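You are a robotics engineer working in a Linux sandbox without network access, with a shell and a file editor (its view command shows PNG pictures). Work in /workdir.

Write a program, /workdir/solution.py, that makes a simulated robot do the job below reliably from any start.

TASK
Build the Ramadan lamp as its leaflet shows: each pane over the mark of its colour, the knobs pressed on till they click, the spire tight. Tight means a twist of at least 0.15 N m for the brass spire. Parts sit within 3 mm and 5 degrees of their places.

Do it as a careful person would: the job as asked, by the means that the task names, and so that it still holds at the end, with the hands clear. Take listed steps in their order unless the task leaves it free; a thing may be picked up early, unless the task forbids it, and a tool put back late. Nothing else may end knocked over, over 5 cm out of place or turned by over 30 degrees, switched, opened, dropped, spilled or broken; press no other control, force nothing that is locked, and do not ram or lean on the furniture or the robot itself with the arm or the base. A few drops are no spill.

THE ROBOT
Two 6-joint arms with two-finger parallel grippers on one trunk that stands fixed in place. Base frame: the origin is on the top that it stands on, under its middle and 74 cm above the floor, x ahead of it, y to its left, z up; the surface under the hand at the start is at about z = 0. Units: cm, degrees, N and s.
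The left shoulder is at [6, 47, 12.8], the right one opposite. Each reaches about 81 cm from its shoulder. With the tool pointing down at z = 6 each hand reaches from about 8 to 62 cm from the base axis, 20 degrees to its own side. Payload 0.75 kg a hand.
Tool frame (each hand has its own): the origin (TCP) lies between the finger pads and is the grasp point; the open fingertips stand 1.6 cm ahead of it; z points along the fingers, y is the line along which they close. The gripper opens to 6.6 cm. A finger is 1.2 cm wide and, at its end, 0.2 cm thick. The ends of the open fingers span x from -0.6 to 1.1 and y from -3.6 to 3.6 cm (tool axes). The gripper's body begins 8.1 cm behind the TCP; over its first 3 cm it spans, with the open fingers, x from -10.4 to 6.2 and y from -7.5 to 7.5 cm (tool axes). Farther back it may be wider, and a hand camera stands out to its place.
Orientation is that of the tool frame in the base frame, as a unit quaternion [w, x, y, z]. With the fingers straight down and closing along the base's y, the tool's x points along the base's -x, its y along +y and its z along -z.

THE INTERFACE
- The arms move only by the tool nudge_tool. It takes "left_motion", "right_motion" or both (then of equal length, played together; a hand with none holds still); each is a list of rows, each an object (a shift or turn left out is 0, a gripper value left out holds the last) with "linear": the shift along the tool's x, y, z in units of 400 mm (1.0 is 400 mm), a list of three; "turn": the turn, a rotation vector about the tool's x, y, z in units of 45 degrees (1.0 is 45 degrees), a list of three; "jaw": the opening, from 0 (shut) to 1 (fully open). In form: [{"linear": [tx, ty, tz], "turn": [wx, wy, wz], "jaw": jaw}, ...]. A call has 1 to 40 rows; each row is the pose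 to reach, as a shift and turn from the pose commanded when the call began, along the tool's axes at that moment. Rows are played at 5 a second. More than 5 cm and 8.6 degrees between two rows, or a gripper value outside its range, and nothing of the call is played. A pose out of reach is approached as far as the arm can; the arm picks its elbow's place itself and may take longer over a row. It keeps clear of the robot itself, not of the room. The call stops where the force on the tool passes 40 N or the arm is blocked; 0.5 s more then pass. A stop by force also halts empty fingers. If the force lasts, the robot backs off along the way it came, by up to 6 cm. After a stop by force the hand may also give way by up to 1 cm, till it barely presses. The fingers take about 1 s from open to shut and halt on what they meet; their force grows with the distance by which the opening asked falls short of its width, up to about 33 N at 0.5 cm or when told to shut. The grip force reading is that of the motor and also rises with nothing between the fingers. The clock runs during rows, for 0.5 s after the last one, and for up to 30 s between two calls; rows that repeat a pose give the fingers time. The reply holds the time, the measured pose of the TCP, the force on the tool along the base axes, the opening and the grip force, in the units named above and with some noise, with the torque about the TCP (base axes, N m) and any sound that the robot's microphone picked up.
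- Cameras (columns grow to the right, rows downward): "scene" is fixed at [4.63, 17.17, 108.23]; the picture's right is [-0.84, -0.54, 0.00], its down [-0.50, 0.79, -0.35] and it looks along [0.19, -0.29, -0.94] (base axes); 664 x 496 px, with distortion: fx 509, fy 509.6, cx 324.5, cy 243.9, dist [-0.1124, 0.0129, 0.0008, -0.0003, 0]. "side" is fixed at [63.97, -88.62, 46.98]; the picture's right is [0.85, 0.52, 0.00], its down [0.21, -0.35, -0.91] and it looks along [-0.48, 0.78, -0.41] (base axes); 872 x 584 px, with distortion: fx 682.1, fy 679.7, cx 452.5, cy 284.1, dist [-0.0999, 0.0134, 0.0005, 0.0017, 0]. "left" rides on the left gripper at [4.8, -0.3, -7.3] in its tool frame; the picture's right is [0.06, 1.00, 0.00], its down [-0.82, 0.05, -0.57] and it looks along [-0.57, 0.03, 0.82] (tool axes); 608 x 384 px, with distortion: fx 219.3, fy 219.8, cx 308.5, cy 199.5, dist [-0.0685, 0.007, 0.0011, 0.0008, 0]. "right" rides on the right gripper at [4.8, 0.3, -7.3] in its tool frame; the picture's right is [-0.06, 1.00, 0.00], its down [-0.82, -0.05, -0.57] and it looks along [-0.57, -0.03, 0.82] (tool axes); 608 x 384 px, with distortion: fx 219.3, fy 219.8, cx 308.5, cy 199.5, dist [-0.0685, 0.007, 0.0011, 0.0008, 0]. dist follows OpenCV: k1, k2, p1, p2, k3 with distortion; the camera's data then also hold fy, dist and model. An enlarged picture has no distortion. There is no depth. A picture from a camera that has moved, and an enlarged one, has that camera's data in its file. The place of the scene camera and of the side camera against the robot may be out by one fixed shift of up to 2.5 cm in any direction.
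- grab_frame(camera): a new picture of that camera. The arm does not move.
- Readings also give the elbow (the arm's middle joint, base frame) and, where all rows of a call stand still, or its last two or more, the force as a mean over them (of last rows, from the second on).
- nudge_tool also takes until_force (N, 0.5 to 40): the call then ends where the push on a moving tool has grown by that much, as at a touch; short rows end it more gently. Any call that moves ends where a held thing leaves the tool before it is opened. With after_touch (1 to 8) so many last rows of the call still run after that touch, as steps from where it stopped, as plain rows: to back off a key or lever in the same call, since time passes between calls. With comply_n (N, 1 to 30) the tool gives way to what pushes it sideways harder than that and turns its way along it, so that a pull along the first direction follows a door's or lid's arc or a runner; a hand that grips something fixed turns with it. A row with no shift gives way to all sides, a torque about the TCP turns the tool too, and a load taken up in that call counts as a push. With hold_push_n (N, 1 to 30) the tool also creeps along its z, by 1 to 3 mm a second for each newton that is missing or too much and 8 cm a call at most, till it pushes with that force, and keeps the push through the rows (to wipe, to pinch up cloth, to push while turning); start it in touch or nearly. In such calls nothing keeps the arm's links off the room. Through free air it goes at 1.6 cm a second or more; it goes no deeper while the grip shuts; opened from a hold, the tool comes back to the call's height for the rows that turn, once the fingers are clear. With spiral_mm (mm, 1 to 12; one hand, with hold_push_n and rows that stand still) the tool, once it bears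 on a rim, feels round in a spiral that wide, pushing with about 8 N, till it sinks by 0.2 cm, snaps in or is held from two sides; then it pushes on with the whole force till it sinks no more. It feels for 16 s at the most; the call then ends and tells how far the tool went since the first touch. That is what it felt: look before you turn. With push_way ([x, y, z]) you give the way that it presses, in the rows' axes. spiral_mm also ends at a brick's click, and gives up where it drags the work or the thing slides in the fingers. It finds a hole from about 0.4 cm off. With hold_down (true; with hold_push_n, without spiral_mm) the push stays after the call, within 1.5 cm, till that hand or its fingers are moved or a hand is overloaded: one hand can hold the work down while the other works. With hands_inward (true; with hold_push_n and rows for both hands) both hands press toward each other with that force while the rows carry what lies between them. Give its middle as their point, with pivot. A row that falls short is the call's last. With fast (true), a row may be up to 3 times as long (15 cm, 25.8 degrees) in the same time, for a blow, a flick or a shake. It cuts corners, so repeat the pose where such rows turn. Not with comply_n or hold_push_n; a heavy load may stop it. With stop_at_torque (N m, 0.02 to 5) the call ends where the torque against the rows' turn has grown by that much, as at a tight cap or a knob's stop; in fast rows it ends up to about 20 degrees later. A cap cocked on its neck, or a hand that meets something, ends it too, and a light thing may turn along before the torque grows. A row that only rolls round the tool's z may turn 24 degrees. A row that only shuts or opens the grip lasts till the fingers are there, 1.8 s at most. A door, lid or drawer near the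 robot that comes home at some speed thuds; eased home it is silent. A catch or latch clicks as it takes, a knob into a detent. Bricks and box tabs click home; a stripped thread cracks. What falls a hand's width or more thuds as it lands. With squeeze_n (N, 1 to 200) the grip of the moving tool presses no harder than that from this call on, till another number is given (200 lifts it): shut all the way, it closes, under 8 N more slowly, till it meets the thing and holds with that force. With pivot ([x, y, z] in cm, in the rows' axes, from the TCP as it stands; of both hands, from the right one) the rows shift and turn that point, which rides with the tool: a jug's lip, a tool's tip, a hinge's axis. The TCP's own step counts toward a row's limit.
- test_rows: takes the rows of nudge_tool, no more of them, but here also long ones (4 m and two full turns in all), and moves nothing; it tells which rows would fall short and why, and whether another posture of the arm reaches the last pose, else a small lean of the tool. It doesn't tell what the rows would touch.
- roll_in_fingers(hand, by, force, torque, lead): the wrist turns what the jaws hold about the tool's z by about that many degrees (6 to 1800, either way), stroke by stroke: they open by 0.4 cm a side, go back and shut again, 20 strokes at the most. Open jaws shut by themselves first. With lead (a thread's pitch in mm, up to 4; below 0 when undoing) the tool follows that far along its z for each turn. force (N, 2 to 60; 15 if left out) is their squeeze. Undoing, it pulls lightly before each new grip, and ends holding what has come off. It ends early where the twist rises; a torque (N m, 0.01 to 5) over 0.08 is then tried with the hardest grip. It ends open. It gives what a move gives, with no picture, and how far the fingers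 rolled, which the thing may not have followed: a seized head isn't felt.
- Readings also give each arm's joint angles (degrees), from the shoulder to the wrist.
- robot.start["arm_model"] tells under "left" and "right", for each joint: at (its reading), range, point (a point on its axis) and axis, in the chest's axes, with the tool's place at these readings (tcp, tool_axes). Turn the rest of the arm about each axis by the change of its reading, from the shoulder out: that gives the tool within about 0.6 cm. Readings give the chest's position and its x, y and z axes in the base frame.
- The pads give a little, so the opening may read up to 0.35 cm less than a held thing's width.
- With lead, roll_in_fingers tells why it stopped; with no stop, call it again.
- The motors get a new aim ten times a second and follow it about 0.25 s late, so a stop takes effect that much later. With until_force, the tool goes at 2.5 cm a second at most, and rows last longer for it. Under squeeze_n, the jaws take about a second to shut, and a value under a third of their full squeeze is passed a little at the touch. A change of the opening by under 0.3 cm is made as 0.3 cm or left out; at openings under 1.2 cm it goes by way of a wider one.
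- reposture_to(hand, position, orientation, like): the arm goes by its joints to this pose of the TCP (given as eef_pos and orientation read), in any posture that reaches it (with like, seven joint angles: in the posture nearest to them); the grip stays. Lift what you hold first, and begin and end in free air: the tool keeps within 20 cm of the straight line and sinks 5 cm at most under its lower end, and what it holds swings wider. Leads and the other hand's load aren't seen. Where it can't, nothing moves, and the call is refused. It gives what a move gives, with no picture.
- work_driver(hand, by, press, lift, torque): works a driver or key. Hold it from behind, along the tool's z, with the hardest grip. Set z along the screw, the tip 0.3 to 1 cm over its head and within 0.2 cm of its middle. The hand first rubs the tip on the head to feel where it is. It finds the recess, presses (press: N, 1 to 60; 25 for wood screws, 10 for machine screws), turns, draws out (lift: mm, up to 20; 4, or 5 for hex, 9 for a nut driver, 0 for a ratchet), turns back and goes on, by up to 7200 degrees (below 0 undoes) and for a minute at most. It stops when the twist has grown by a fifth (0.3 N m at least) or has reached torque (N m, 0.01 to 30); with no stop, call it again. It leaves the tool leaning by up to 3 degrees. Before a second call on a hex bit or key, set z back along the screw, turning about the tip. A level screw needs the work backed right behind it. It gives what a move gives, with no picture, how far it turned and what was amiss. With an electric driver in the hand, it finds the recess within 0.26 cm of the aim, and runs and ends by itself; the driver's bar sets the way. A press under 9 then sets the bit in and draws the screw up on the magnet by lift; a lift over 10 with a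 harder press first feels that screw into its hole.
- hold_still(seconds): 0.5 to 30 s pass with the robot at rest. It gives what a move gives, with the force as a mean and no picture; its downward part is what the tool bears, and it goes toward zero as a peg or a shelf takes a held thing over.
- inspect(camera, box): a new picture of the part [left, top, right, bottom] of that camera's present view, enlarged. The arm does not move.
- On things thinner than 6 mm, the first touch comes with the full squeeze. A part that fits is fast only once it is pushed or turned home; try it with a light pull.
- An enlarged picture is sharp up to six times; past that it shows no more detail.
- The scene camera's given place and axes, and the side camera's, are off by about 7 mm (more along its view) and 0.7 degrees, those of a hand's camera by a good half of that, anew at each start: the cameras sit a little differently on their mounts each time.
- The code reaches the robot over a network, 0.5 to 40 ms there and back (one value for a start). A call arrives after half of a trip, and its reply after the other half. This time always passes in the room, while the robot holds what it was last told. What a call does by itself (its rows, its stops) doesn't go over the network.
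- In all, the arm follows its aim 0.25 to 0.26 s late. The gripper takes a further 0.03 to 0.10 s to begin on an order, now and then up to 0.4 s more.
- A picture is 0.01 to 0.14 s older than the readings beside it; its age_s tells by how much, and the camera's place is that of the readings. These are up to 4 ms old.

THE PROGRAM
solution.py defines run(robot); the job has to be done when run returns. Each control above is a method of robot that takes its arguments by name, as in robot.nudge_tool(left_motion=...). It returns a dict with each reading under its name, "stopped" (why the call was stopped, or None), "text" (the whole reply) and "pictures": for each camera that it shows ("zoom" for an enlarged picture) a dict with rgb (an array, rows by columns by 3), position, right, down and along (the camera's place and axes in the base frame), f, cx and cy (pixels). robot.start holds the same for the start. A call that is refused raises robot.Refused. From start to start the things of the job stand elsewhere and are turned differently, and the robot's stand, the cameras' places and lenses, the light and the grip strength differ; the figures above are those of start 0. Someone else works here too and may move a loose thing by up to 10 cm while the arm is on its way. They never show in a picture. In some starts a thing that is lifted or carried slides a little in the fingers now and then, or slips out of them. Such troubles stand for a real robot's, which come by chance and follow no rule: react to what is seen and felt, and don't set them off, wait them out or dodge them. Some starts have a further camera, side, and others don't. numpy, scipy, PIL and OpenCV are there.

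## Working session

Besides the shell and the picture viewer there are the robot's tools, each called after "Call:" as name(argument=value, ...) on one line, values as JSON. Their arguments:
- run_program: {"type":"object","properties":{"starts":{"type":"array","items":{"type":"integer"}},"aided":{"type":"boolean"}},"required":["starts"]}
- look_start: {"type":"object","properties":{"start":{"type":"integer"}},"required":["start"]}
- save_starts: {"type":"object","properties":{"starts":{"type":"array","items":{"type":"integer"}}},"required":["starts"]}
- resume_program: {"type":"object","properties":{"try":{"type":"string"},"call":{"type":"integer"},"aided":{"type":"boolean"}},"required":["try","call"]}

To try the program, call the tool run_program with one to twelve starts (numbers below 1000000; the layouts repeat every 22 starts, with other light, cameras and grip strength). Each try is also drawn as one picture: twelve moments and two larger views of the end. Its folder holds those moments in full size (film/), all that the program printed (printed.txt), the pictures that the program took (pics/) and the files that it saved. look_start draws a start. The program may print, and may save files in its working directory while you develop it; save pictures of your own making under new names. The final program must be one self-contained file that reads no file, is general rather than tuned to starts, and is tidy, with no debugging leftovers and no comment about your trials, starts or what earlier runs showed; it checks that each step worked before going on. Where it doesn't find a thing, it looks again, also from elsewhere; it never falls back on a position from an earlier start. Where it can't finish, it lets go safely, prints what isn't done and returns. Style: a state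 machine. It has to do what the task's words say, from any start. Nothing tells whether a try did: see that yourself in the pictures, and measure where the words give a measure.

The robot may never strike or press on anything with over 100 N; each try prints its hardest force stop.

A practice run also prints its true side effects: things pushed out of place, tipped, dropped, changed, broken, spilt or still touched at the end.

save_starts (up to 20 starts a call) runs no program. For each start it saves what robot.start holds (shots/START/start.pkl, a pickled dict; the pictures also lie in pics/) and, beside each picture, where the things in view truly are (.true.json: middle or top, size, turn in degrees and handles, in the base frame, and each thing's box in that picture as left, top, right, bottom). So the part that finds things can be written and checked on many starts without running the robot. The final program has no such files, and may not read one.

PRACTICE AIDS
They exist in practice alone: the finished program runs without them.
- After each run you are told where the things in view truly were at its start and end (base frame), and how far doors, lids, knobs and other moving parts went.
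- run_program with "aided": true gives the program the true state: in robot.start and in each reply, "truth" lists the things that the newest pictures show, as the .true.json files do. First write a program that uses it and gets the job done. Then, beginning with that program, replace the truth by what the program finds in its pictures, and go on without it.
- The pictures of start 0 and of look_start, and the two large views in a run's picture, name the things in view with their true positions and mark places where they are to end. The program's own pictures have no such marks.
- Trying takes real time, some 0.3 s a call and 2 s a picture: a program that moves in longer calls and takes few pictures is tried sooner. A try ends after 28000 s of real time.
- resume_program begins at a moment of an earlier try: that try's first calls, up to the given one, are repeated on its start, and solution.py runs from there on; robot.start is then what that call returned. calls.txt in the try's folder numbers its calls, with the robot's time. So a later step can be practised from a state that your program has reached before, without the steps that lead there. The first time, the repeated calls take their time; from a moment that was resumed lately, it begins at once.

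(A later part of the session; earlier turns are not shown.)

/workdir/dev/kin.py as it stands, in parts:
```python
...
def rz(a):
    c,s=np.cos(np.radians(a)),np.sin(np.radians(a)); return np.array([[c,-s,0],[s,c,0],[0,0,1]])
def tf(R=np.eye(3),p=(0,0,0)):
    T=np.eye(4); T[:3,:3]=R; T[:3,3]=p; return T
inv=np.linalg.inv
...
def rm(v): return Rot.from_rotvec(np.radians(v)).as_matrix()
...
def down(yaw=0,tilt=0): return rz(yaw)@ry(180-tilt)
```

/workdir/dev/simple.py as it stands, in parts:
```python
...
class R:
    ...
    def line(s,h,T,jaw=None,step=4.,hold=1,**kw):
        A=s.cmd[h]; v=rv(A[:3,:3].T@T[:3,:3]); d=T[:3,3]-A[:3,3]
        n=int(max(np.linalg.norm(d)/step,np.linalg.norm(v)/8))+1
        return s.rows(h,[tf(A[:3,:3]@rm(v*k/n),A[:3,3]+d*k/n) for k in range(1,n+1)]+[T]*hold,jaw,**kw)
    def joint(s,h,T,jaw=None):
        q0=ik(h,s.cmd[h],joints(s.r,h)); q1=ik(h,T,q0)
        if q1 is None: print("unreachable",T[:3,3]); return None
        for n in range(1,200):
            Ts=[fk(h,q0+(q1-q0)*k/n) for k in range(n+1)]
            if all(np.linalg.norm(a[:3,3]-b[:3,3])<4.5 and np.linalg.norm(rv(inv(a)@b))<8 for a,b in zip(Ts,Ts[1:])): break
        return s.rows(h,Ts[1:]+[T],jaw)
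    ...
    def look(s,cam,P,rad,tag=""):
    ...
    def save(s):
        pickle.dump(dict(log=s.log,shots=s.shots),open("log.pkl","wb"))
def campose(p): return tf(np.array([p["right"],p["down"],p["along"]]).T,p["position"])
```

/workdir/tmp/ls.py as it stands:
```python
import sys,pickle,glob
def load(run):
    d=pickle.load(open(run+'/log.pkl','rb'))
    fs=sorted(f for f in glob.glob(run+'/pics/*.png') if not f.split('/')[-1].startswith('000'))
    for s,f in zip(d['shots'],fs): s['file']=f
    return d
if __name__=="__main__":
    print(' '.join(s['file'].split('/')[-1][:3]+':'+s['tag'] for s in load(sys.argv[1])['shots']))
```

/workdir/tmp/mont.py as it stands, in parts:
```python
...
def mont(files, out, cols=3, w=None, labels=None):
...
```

View /workdir/tmp/a.png

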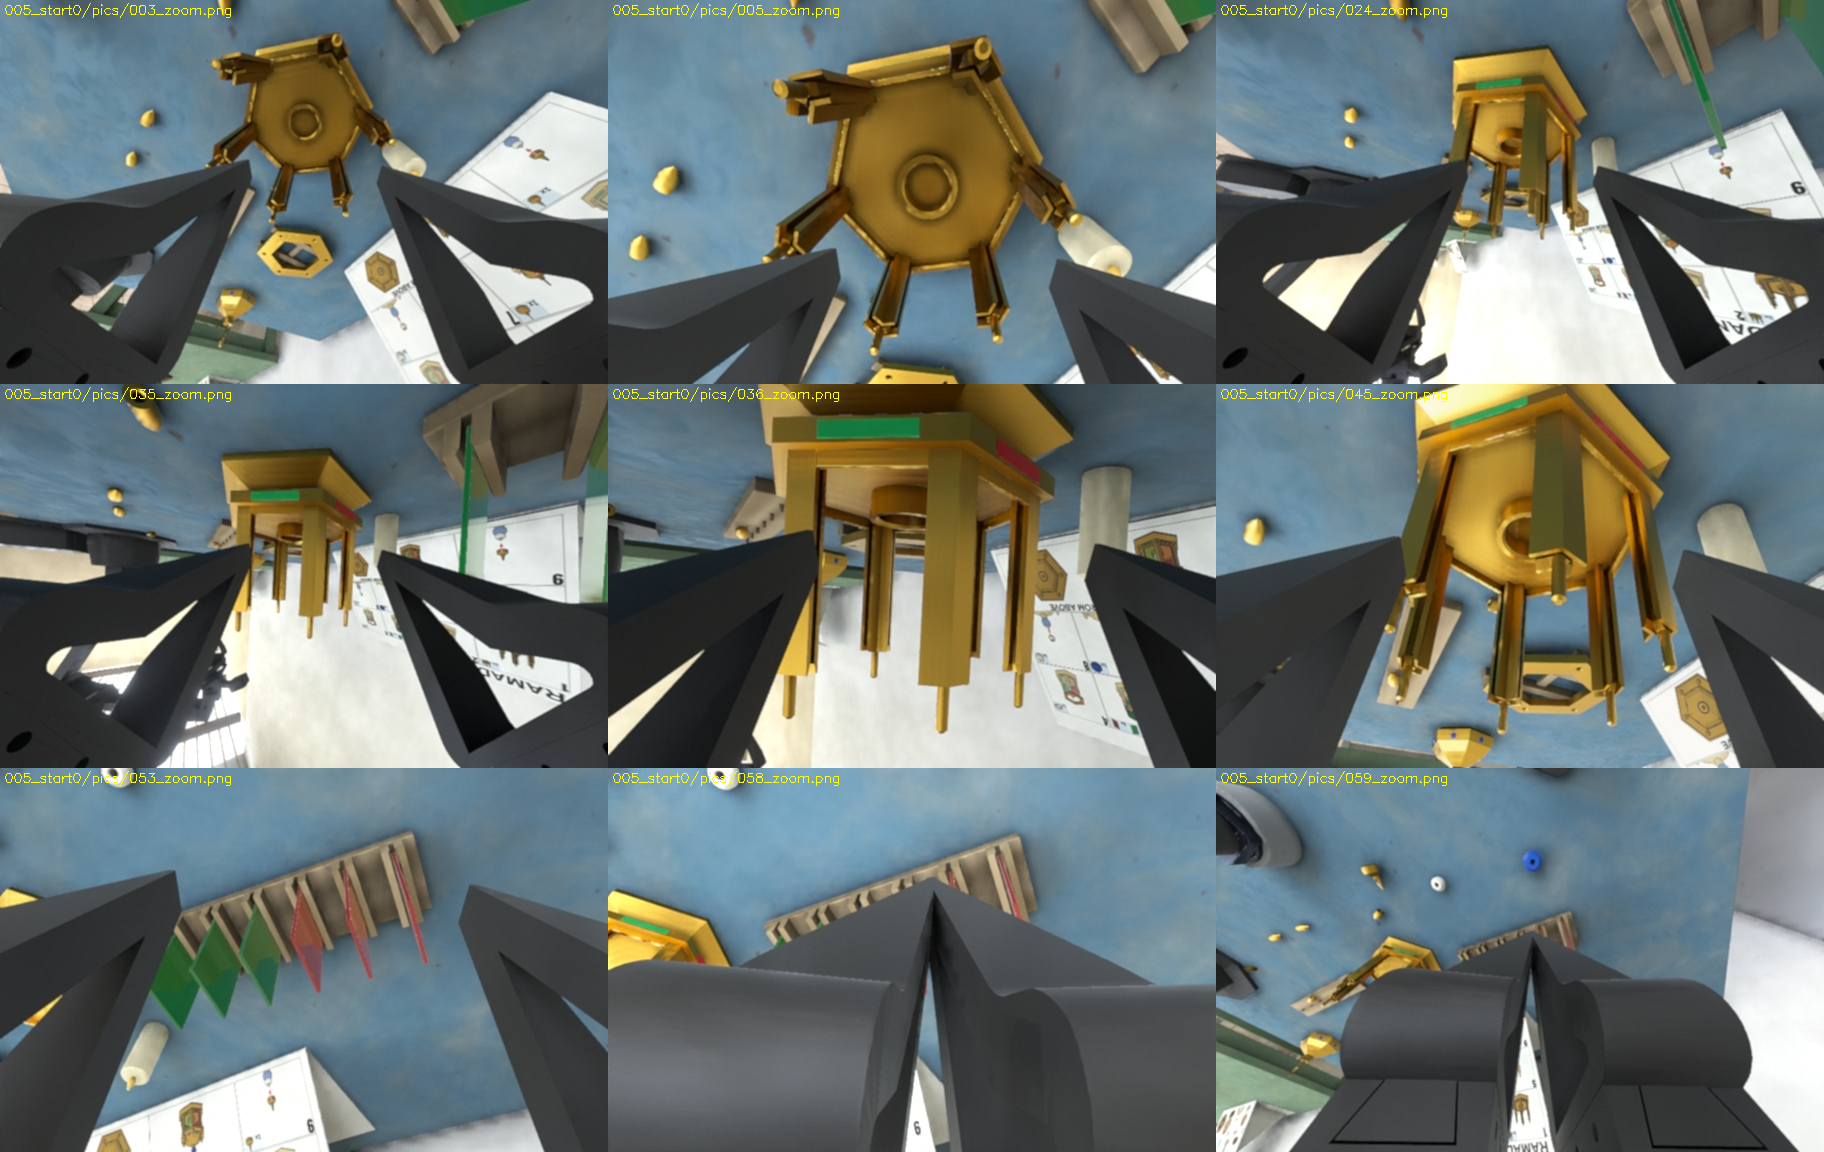

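View /workdir/tmp/b.png

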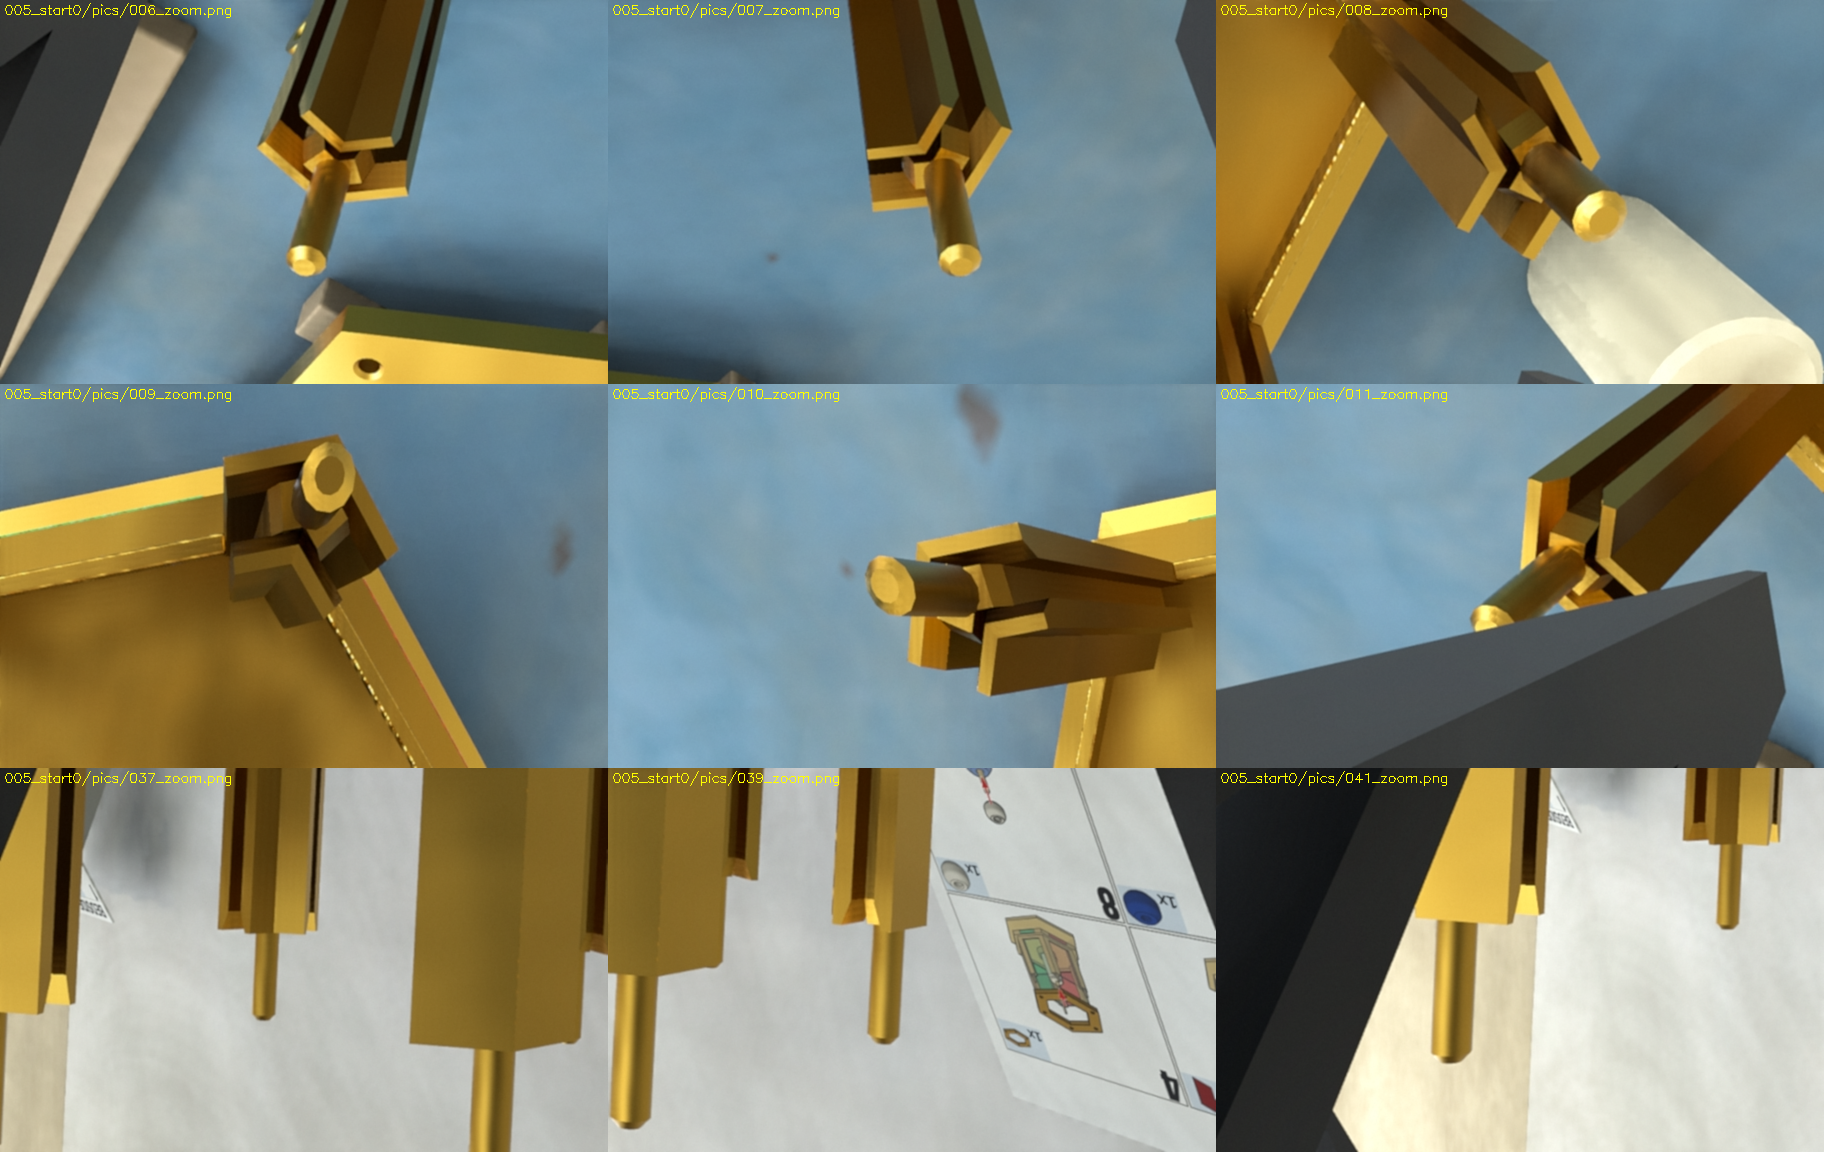

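```bash
cd /workdir
cat > dev/edge.py <<'E'
import numpy as np, cv2
from kin import *

class Mesh:
    """Convex faces; keeps the edges with the normals of the two faces that meet there."""
    def __init__(s): s.V=[]; s.F=[]; s.T=[]; s.tags=[]
    def loft(s,rings,T=None,tag="",caps=(True,True)):
        rings=[np.array(r,float) for r in rings]; n=len(rings[0]); b=len(s.V)
        P=np.concatenate(rings)
        if T is not None: P=P@T[:3,:3].T+T[:3,3]
        s.V+=list(P); F=[]
        for k in range(len(rings)-1):
            F+=[[b+k*n+i,b+k*n+(i+1)%n,b+(k+1)*n+(i+1)%n,b+(k+1)*n+i] for i in range(n)]
        if caps[0]: F.append([b+i for i in range(n)][::-1])
        if caps[1]: F.append([b+(len(rings)-1)*n+i for i in range(n)])
        s.F+=F; s.tags+=[tag]*len(F); return s
    def lathe(s,prof,n,T=None,tag="",caps=(True,True),a0=0):
        a=np.radians(a0+np.arange(n)*360/n)
        return s.loft([np.c_[r*np.cos(a),r*np.sin(a),np.full(n,z)] for r,z in prof],T,tag,caps)
    def box(s,x,y,z,T=None,tag=""):
        return s.loft([[(x[0],y[0],h),(x[1],y[0],h),(x[1],y[1],h),(x[0],y[1],h)] for h in z],T,tag)
    def done(s):
        s.V=np.array(s.V); N=[]; E={}; tri=[]; tf_=[]
        for k,f in enumerate(s.F):
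            P=s.V[f]; n=np.cross(P-P[0],np.roll(P,-1,0)-P[0]).sum(0); N.append(n/(np.linalg.norm(n)+1e-12))
            for a,b in zip(f,f[1:]+f[:1]): E.setdefault((min(a,b),max(a,b)),[]).append(k)
            tri+=[(f[0],f[i],f[i+1]) for i in range(1,len(f)-1)]; tf_+=[k]*(len(f)-2)
        s.N=np.array(N); s.E=np.array(list(E)); s.EF=np.array([(v[0],v[-1]) for v in E.values()])
        s.tri=np.array(tri); s.triN=s.N[tf_]
        s.crease=((s.N[s.EF[:,0]]*s.N[s.EF[:,1]]).sum(1)<0.9)|(s.EF[:,0]==s.EF[:,1])
        s.etag=np.array(s.tags)[s.EF[:,0]]
        return s
    def hides(s,M,P,eps=0.03):
        """Which camera-frame points P lie behind the mesh placed at M (object to camera)."""
        A=(s.V@M[:3,:3].T+M[:3,3])[s.tri]
        A=A[((s.triN@M[:3,:3].T)*A[:,0]).sum(1)<-1e-6]
        A=A[abs(np.linalg.det(A))>1e-7]
        if not len(A) or not len(P): return np.zeros(len(P),bool)
        W=(np.linalg.inv(A.transpose(0,2,1)).reshape(-1,3).astype(np.float32)@P.T.astype(np.float32)).reshape(len(A),3,-1)
        return ((W.min(1)>=0)&(W.sum(1)>1+eps/np.linalg.norm(P,axis=1))).any(0)
    def samples(s,M,pic,step=7,others=()):
        """Visible edge points: edge index, place along it, and whether it's an outline."""
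        Vc=s.V@M[:3,:3].T+M[:3,3]; Nc=s.N@M[:3,:3].T
        a,b=Vc[s.E[:,0]],Vc[s.E[:,1]]; u=a/np.linalg.norm(a,axis=1)[:,None]
        f0=(Nc[s.EF[:,0]]*u).sum(1); f1=(Nc[s.EF[:,1]]*u).sum(1)
        sil=(f0<0)!=(f1<0)
        e=np.flatnonzero((sil|(s.crease&(f0<0)&(f1<0)))&(a[:,2]>1)&(b[:,2]>1))
        L=np.linalg.norm(pic.px(a[e])-pic.px(b[e]),axis=1)
        n=np.clip(np.round(L/step+np.random.RandomState(0).uniform(-.5,.5,len(L))),0,300).astype(int)
        i=np.repeat(e,n); t=(np.arange(n.sum())-np.repeat(np.cumsum(n)-n,n)+.5)/np.repeat(n,n)
        P=a[i]+(b[i]-a[i])*t[:,None]; uv=pic.px(P)
        ok=pic.inside(uv,3); i,t,P=i[ok],t[ok],P[ok]
        ok=~s.hides(M,P)
        for m,Mo in others: ok&=~m.hides(Mo,P)
        return i[ok],t[ok],sil[i[ok]]
    def at(s,i,t):
        a,b=s.V[s.E[i,0]],s.V[s.E[i,1]]; d=b-a
        return a+d*t[:,None],d/(np.linalg.norm(d,axis=1)[:,None]+1e-9)

class Pic:
    def __init__(s,p,rgb=None):
        s.rgb=p["rgb"] if rgb is None else rgb; s.f=p["f"]; s.c=np.array([p["cx"],p["cy"]])
        R=np.array([p["right"],p["down"],p["along"]]).T; U,_,Vt=np.linalg.svd(R)
        s.C=tf(U@Vt,p["position"]); s.H,s.W=s.rgb.shape[:2]; s._im={}
    def px(s,P): return P[...,:2]/P[...,2:]*s.f+s.c
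    def inside(s,uv,m=0): return (uv[...,0]>=m)&(uv[...,1]>=m)&(uv[...,0]<s.W-1-m)&(uv[...,1]<s.H-1-m)
    def im(s,sig):
        if sig not in s._im: s._im[sig]=cv2.GaussianBlur(s.rgb.astype(np.float32),(0,0),sig)
        return s._im[sig]
def read(im,uv):
    uv=uv.astype(np.float32)
    return cv2.remap(im,uv[...,0],uv[...,1],cv2.INTER_LINEAR,borderMode=cv2.BORDER_REPLICATE)
def normals(pic,P,D):
    uv=pic.px(P); d=pic.px(P+0.01*D)-uv; d/=np.linalg.norm(d,axis=1)[:,None]+1e-12
    return uv,np.c_[-d[:,1],d[:,0]]
def search(pic,uv,n,reach):
    """Offset (px) of the likeliest colour edge along each normal, and its strength."""
    st=max(.5,reach/12); k=np.arange(-14,15)*st; im=pic.im(max(.7,round(st*.7)))
    t=np.c_[n[:,1],-n[:,0]]; X=uv[:,None]+n[:,None]*k[None,:,None]
    p=sum(read(im,X+t[:,None]*o*max(st,1)) for o in (-1.5,0,1.5))/3
    g=np.linalg.norm(p[:,2:]-p[:,:-2],axis=2)/(2*st)
    peak=(g[:,1:-1]>=g[:,2:])&(g[:,1:-1]>g[:,:-2]); kk=k[2:-2]
    sc=np.sqrt(g[:,1:-1])*peak*np.exp(-.5*(kk/(.6*reach))**2)
    j=sc.argmax(1); r=np.arange(len(j)); a,b,c=g[r,j],g[r,j+1],g[r,j+2]
    off=kk[j]+st*np.clip(.5*(a-c)/np.minimum(a-2*b+c,-1e-6),-.5,.5)
    return off,np.where(sc[r,j]>0,b*max(st,1),0)
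def draw(pic,mesh,M,im=None,col=(255,0,255),up=1,others=()):
    if im is None: im=cv2.resize(pic.rgb[...,::-1].copy(),None,fx=up,fy=up,interpolation=cv2.INTER_CUBIC)
    i,t,sil=mesh.samples(M,pic,3/up,others); P,_=mesh.at(i,t)
    for u,v in (pic.px(P@M[:3,:3].T+M[:3,3])+.5)*up-.5: im[int(round(v)),int(round(u))]=col
    return im
def delta(x): return tf(rm(x[3:6]),x[:3])
E
cat > dev/shapes.py <<'E'
from edge import *
FR=dict(foot=7.4,footz=.4,waist=5.0,waistz=2.4,deck=6.9,deckz0=2.5,deckz=3.4,top=12.4,pinR=6.45,pin=.25,tip=14.6,out=6.3,inn=5.0,lip=2.15,g0=5.35,g1=5.85,cupo=1.9,cupi=1.6,cupz=4.6,sill=3.9,sillo=6.05,silli=5.3,markw=1.6,markz0=2.6,markz1=3.3)
C30=np.cos(np.radians(30)); T30=np.tan(np.radians(30))
def frame(p=FR):
    g=type("o",(),p); m=Mesh()
    m.lathe([(g.foot/C30,0),(g.foot/C30,g.footz),(g.waist/C30,g.waistz)],6,tag="foot")
    m.lathe([(g.deck/C30,g.deckz0),(g.deck/C30,g.deckz)],6,tag="deck")
    m.lathe([(g.cupo,g.deckz),(g.cupo,g.cupz),(g.cupi,g.cupz)],24,tag="cup",caps=(False,False))
    for k in range(6):
        T=tf(rz(60*k))
        m.lathe([(g.pin,g.top),(g.pin,g.tip-.11),(g.pin-.11,g.tip)],16,T@tf(p=(g.pinR,0,0)),"pin",(False,True))
        for a0,a1,tag in ((g.g1,g.out,"post"),(g.inn,g.g0,"inner")):
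            def ring(a0,a1,z):
                A,B=rz(30),rz(-30)
                return [B@(a1,g.lip,z),(a1/C30,0,z),A@(a1,-g.lip,z),A@(a0,-g.lip,z),(a0/C30,0,z),B@(a0,g.lip,z)]
            lo,hi=(a0+.25,a1) if tag=="post" else (a0,a1-.2)
            m.loft([ring(a0,a1,g.deckz),ring(a0,a1,g.top-.45),ring(lo,hi,g.top)],T,tag,(False,False))
            b=len(m.V)-6; m.F+=[[b,b+1,b+4,b+5],[b+1,b+2,b+3,b+4]]; m.tags+=[tag]*2
        T=tf(rz(60*k+30))
        m.box((g.deck,g.deck+.02),(-g.markw,g.markw),(g.markz0,g.markz1),T,"mark")
        m.box((g.silli,g.sillo),(-g.lip,g.lip),(g.deckz,g.sill),T,"sill")
    return m.done()
E
cat > tmp/o1.py <<'E'
import sys; sys.path[:0]=['dev','tmp']
from shapes import *; from ls import load; from mont import mont
m=frame(); F=tf(rz(-79),[29.8,.2,0])
S={s['file'][-12:-9]:s for s in load('runs/005_start0')['shots']}
S4={s['file'][-12:-9]:s for s in load('runs/004_start0')['shots']}
ims=[]
for s in (S['005'],S['036'],S4['006'],S4['008']):
    p=Pic(s['pic'],cv2.imread(s['file'])[...,::-1]); ims.append(draw(p,m,inv(p.C)@F,up=1 if p.W>700 else 1.434))
mont(ims,'tmp/a.png',2,872)
E
rm tmp/?.png; python3 tmp/o1.py
```

```text
(no output)
```

View /workdir/tmp/a.png

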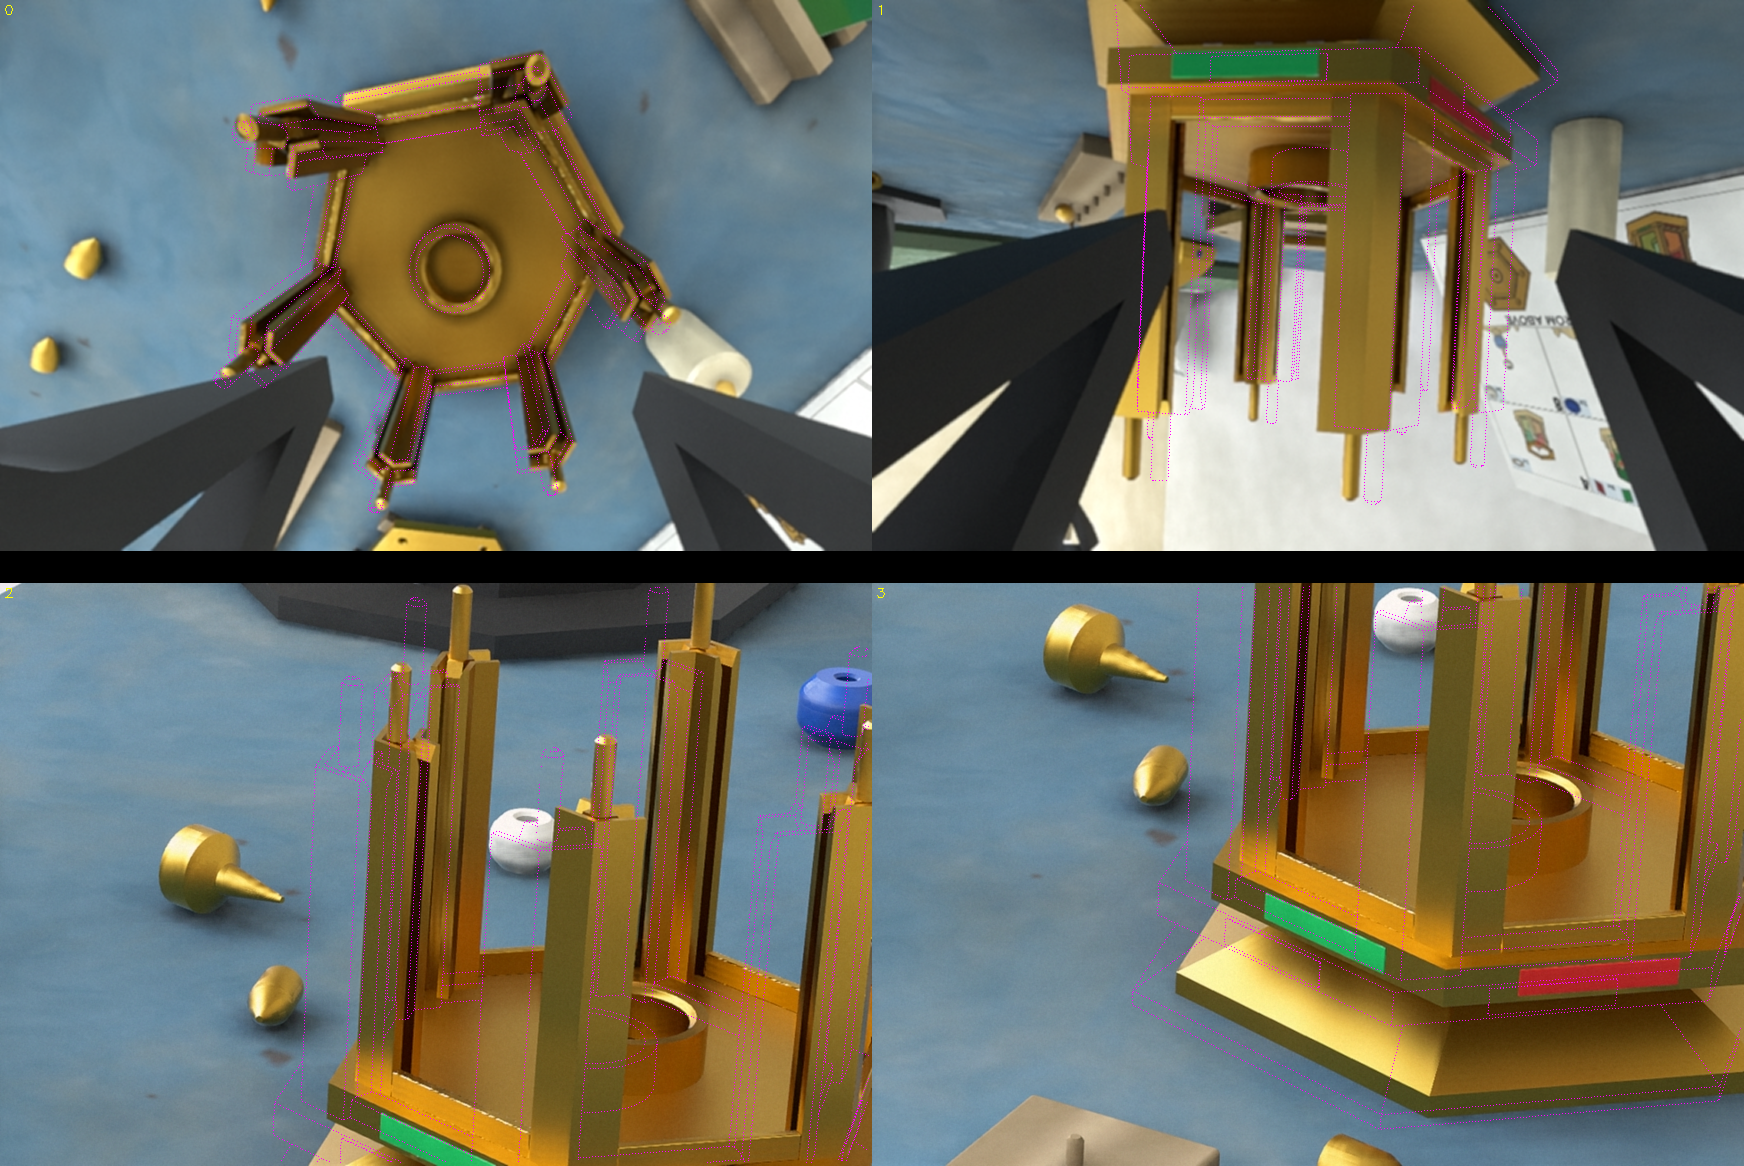

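```bash
cd /workdir; cat > tmp/ba.py <<'E'
import sys; sys.path[:0]=['dev','tmp']
from shapes import *; from ls import load; from mont import mont
np.set_printoptions(precision=3,suppress=True,linewidth=160)
def getpic(s): return Pic(s['pic'],cv2.imread(s['file'])[...,::-1])
def dark(pic):
    if not hasattr(pic,'dk'):
        im=pic.im(1); mx=im.max(2); mn=im.min(2)
        d=((mx<105)&(mx-mn<8+.16*mx)).astype(np.uint8)
        d=cv2.morphologyEx(d,cv2.MORPH_OPEN,np.ones((7,7),np.uint8))
        pic.dk=cv2.dilate(d,np.ones((9,9),np.uint8)).astype(np.float32)
    return pic.dk
def coarse(pic,m,M,R=80):
    i,t,sil=m.samples(M,pic,5); P,D=m.at(i[sil],t[sil]); uv,n=normals(pic,P@M[:3,:3].T+M[:3,3],D@M[:3,:3].T)
    im=pic.im(2); c=(im[...,0]-im[...,2])/(im.sum(2)+30)
    gx,gy=cv2.Sobel(c,-1,1,0),cv2.Sobel(c,-1,0,1)
    g=np.arange(-R,R+1,2); sh=np.stack(np.meshgrid(g,g),-1).reshape(-1,2)
    X=uv[None]+sh[:,None]; sc=np.sqrt(abs(read(gx,X)*n[:,0]+read(gy,X)*n[:,1])*pic.inside(X)).sum(1)
    d=sh[sc.argmax()]; return tf(rm(np.degrees([-d[1]/pic.f,d[0]/pic.f,0])))@M
def ba(build,p,free,groups,reaches,mask=True,posefree=None,sil_only=False):
    """groups: list of [M(object->camera), [pics]]"""
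    for reach in reaches:
        m=build(p); ms=[build({**p,k:p[k]+.01}) for k in free]; nf=len(free); J=[];r=[];w=[]
        for gi,(M,pics) in enumerate(groups):
            for pic in pics:
                i,t,sil=m.samples(M,pic,6)
                if sil_only: i,t,sil=i[sil],t[sil],sil[sil]
                if len(i)<5: continue
                P,D=m.at(i,t); tr=lambda M,P:P@M[:3,:3].T+M[:3,3]
                uv,n=normals(pic,tr(M,P),D@M[:3,:3].T)
                rp=np.clip(reach*pic.f/np.median(tr(M,P)[:,2]),2,40)
                off,st=search(pic,uv,n,rp); ww=np.clip(st/6,0,1)/(1+(off/(.3*rp))**2)/rp**2
                if mask: ww*=read(dark(pic),uv[None])[0]<.5
                j=np.zeros((len(i),nf+6*len(groups)))
                for k in range(nf): j[:,k]=((pic.px(tr(M,ms[k].at(i,t)[0]))-uv)*n).sum(1)/.01
                for k in range(6):
                    if posefree is None or k in posefree: j[:,nf+6*gi+k]=((pic.px(tr(M@delta(np.eye(6)[k]*.01),P))-uv)*n).sum(1)/.01
                J.append(j);r.append(off);w.append(ww)
        J,r,w=map(np.concatenate,(J,r,w)); H=J.T@(J*w[:,None])
        x=np.linalg.solve(H+np.diag([3.]*nf+[.3,.3,.3,.03,.03,.03]*len(groups)),J.T@(w*r))
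        p={**p,**{k:p[k]+x[i] for i,k in enumerate(free)}}
        for gi,g in enumerate(groups): g[0]=g[0]@delta(x[nf+6*gi:nf+6*gi+6])
    print('rms',np.sqrt((w*r*r).sum()/w.sum()))
    return p
E
cat > tmp/o2.py <<'E'
from ba import *
import pickle
m=frame(); F=tf(rz(-79),[29.8,.2,0])
S=load('runs/005_start0')['shots']; S4=load('runs/004_start0')['shots']
G=[]
for s in S:
    if s['tag']=='wide': cur=[]
    if s['tag']=='frame': p=getpic(s); G.append([coarse(p,m,inv(p.C)@F,50),[p]])
    if s['tag']=='pin': G[-1][1].append(getpic(s))
ps=[getpic(s) for s in S4[1:7]]; G.append([coarse(ps[2],m,inv(ps[2].C)@F),ps])
p=ba(frame,FR,[],G,[.5,.4,.3,.3,.2,.2])
free=[k for k in FR if k not in('foot',)]
p=ba(frame,p,free,G,[.4,.4,.3,.3,.3,.2,.2,.2,.15,.15,.1,.1,.1,.06,.06,.06])
print({k:round(float(v),3) for k,v in p.items()})
for M,ps in G: D=inv(ps[0].C)@F@inv(M); print(D[:3,3],rv(D))
m=frame(p); pickle.dump((p,[g[0] for g in G]),open('tmp/fr.pkl','wb'))
mont([draw(G[a][1][b],m,G[a][0],up=1 if a==5 else 1.434) for a,b in((0,2),(0,4),(3,0),(5,4))],'tmp/a.png',2,872)
E
rm tmp/?.png; time python3 tmp/o2.py
```

```text
rms 1.9269163580434496
rms 0.5912509553798487
{'foot': 7.4, 'footz': -0.002, 'waist': 4.408, 'waistz': 1.594, 'deck': 6.709, 'deckz0': 2.005, 'deckz': 3.007, 'top': 12.11, 'pinR': 6.451, 'pin': 0.246, 'tip': 14.007, 'out': 6.093, 'inn': 5.091, 'lip': 2.293, 'g0': 5.4, 'g1': 5.784, 'cupo': 1.917, 'cupi': 1.585, 'cupz': 4.302, 'sill': 3.56, 'sillo': 5.87, 'silli': 5.645, 'markw': 1.996, 'markz0': 2.156, 'markz1': 3.013}
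[ 0.415 -0.453  0.562] [-1.182 -2.462 -0.378]
[0.049 0.009 0.633] [ 1.037 -1.2   -0.326]
[ 0.177 -0.351  0.537] [ 0.171 -0.547 -0.727]
[ 0.44  -0.35   0.376] [0.28 0.75 0.12]
[ 0.216 -0.577  0.405] [-0.762 -1.496 -0.066]
[-1.493  0.291  0.854] [-0.351  0.235 -0.205]
real	0m17.551s
user	0m28.449s
sys	0m0.685s
```

View /workdir/tmp/a.png

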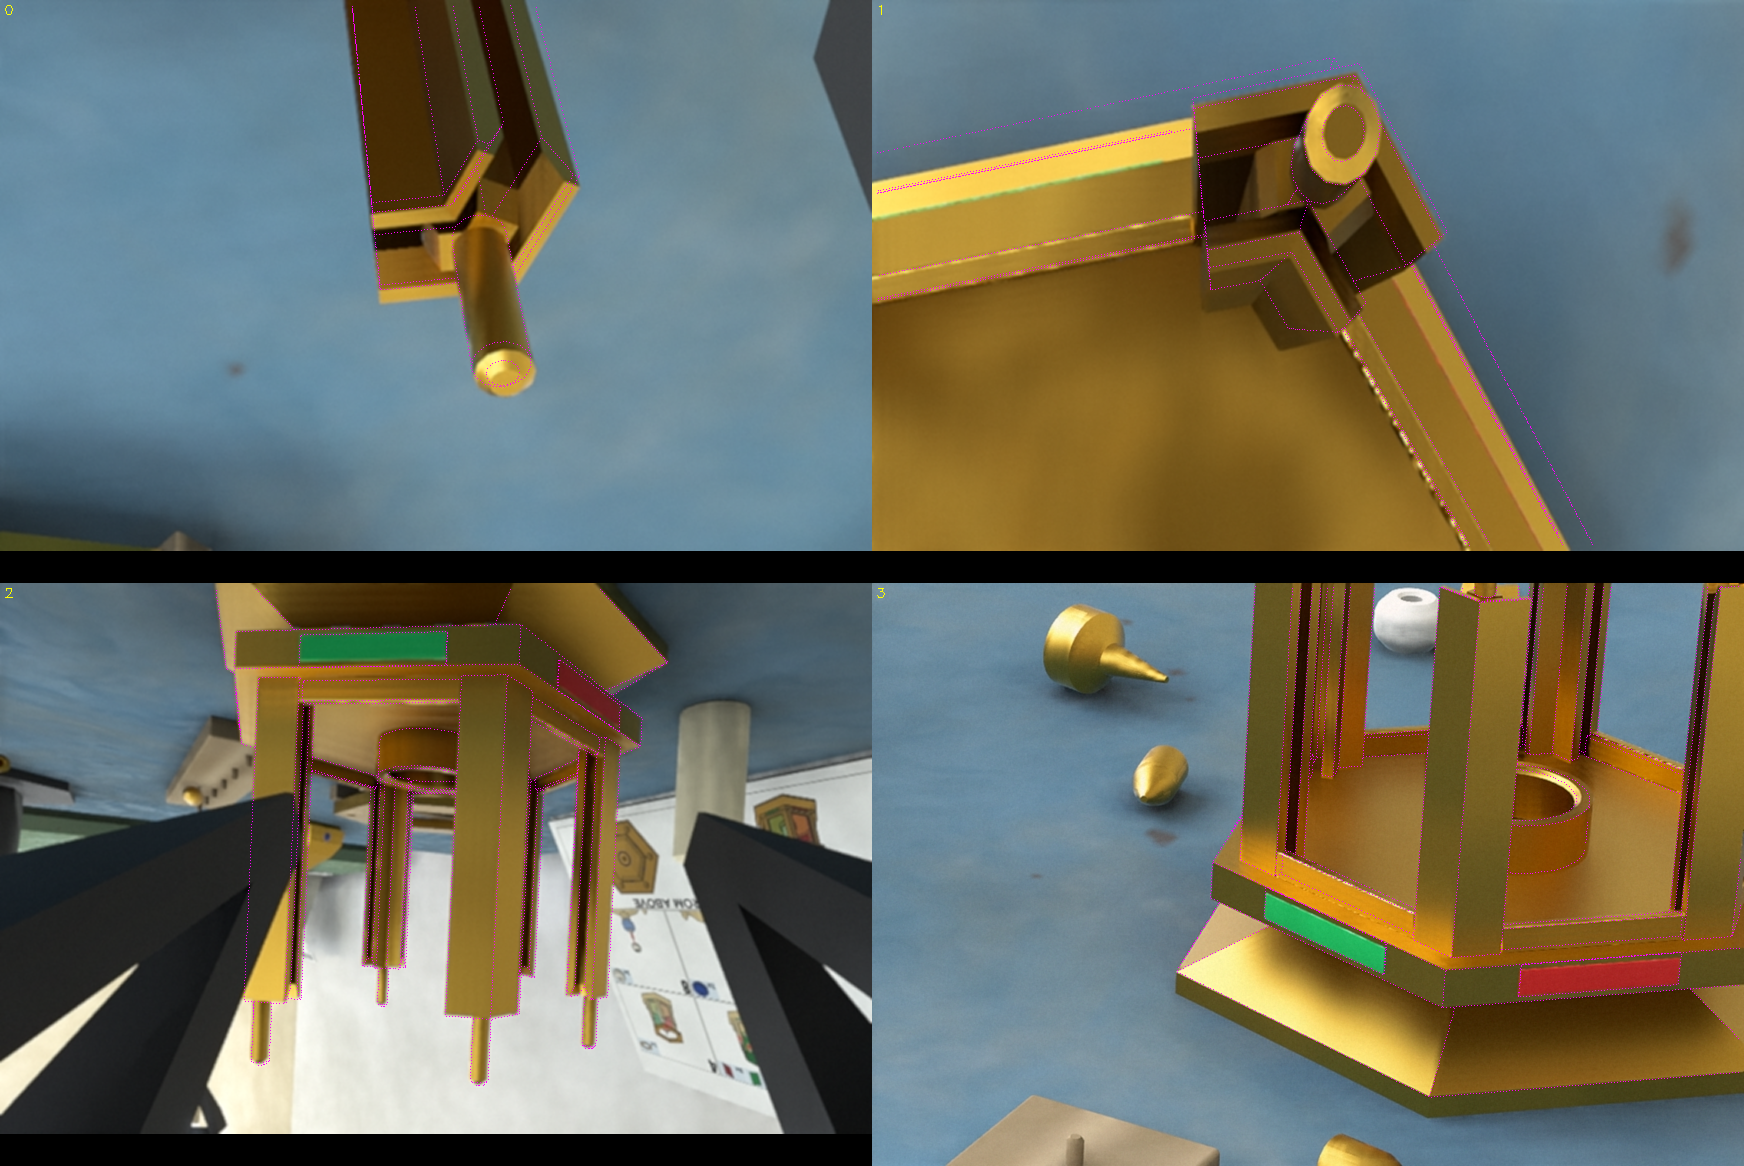

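```bash
cd /workdir; python3 - <<'E'
import re
s=open('dev/shapes.py').read()
s=re.sub(r"FR=dict\(.*\)\n","FR=dict(foot=7.4,footz=.55,waist=4.4,waistz=2.2,deck=6.7,deckz0=2.6,deckz=3.6,top=12.7,pinR=6.466,pin=.25,tip=14.6,out=6.1,inn=5.0,lip=2.3,g0=5.4,g1=5.8,cupo=1.92,cupi=1.6,cupz=4.9,sill=4.15,sillo=6.0,silli=5.8,markw=2.,markz0=2.72,markz1=3.5,fo=.15,fi=.15,fz=.4,pc=.11)\n",s)
s=s.replace("(a0+.25,a1) if tag==\"post\" else (a0,a1-.2)","(a0+g.fo,a1) if tag==\"post\" else (a0,a1-g.fi)").replace("g.top-.45","g.top-g.fz").replace("g.tip-.11),(g.pin-.11","g.tip-g.pc),(g.pin-g.pc")
open('dev/shapes.py','w').write(s)
s=open('tmp/o2.py').read()
s=s.replace("p=ba(frame,FR,[],G,[.5,.4,.3,.3,.2,.2])","import os\nfor g,M in zip(G,pickle.load(open('tmp/fr.pkl','rb'))[1]): g[0]=M@tf(p=(0,0,-.6))\np=ba(frame,FR,[],G,[.1,.1])").replace("[.4,.4,.3,.3,.3,.2,.2,.2,.15,.15,.1,.1,.1,.06,.06,.06]","[.2,.2,.15,.15,.1,.1,.1,.06,.06,.06,.04,.04]").replace("not in('foot',)","not in('foot','tip','waistz')").replace("open('tmp/fr.pkl','wb')","open('tmp/fr2.pkl','wb')").replace("((0,2),(0,4),(3,0),(5,4))","((0,2),(0,4),(0,5),(5,4))")
open('tmp/o2.py','w').write(s)
E
rm tmp/?.png; python3 tmp/o2.py
cat > solution.py <<'E'
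import sys,os; sys.path.insert(0,"/workdir/dev")
from simple import *
def run(robot):
    s=R(robot)
    def visit(h,P,rad,views,tag):
        P=np.array(P,float)
        for d,yaw,tilt in views:
            Rm=down(yaw,tilt); p=P-Rm@[1.2,0,d]
            s.joint(h,tf(s.cmd[h][:3,:3],[*s.cmd[h][:2,3],max(17,s.cmd[h][2,3])]))
            s.joint(h,tf(Rm,[p[0],p[1],max(17,p[2])])); s.line(h,tf(Rm,p),hold=3)
            s.look(h,P,rad,tag)
    visit("left",[18.8,19.7,.8],1.8,[(3.5,-70,0),(3.5,-70,35)],"white")
    visit("left",[23.2,35.8,1.1],2,[(4,-30,0),(4,-30,30)],"blue")
    visit("left",[15.8,12.7,1],2.6,[(4,-70,0),(4,-130,0),(4,-70,35)],"spire")
    visit("left",[35.6,25.5,5],9,[(12,-6,0),(14,-50,20),(14,-6,30)],"rack")
    s.joint("left",tf(down(-30),[25,35,28]))
    visit("right",[11.9,-19.2,.6],2,[(3.5,90,0),(3.5,175,0),(3.5,10,25),(3.5,90,35)],"knob")
    visit("right",[42.2,-23.7,2],9,[(8,30,0),(10,50,25)],"collar")
    visit("right",[38.5,-50.7,6],7.5,[(9,0,0),(8,-10,30),(7,-10,50)],"dome")
    s.look("right",[38.5,-50.7,10],2.5,"rod")
    visit("right",[23,-24,1],9,[(9,60,0),(9,30,25)],"board")
    s.save()
E
```

```text
rms 0.8623234204923954
rms 0.4294737310954064
{'foot': 7.4, 'footz': 0.596, 'waist': 4.465, 'waistz': 2.2, 'deck': 6.703, 'deckz0': 2.598, 'deckz': 3.589, 'top': 12.702, 'pinR': 6.464, 'pin': 0.247, 'tip': 14.6, 'out': 6.1, 'inn': 5.095, 'lip': 2.298, 'g0': 5.406, 'g1': 5.788, 'cupo': 2.007, 'cupi': 1.534, 'cupz': 4.858, 'sill': 4.185, 'sillo': 5.958, 'silli': 5.885, 'markw': 2.003, 'markz0': 2.747, 'markz1': 3.467, 'fo': 0.154, 'fi': 0.151, 'fz': 0.422, 'pc': 0.116}
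[ 0.405 -0.101  0.048] [-1.058 -2.372 -0.341]
[0.193 0.394 0.269] [ 1.223 -1.62  -0.057]
[0.162 0.19  0.326] [ 0.147 -0.559 -0.762]
[0.417 0.21  0.367] [0.186 0.74  0.122]
[0.132 0.121 0.229] [-0.131 -1.094 -0.575]
[-1.561  0.294  0.497] [-0.041  0.264 -0.278]
```

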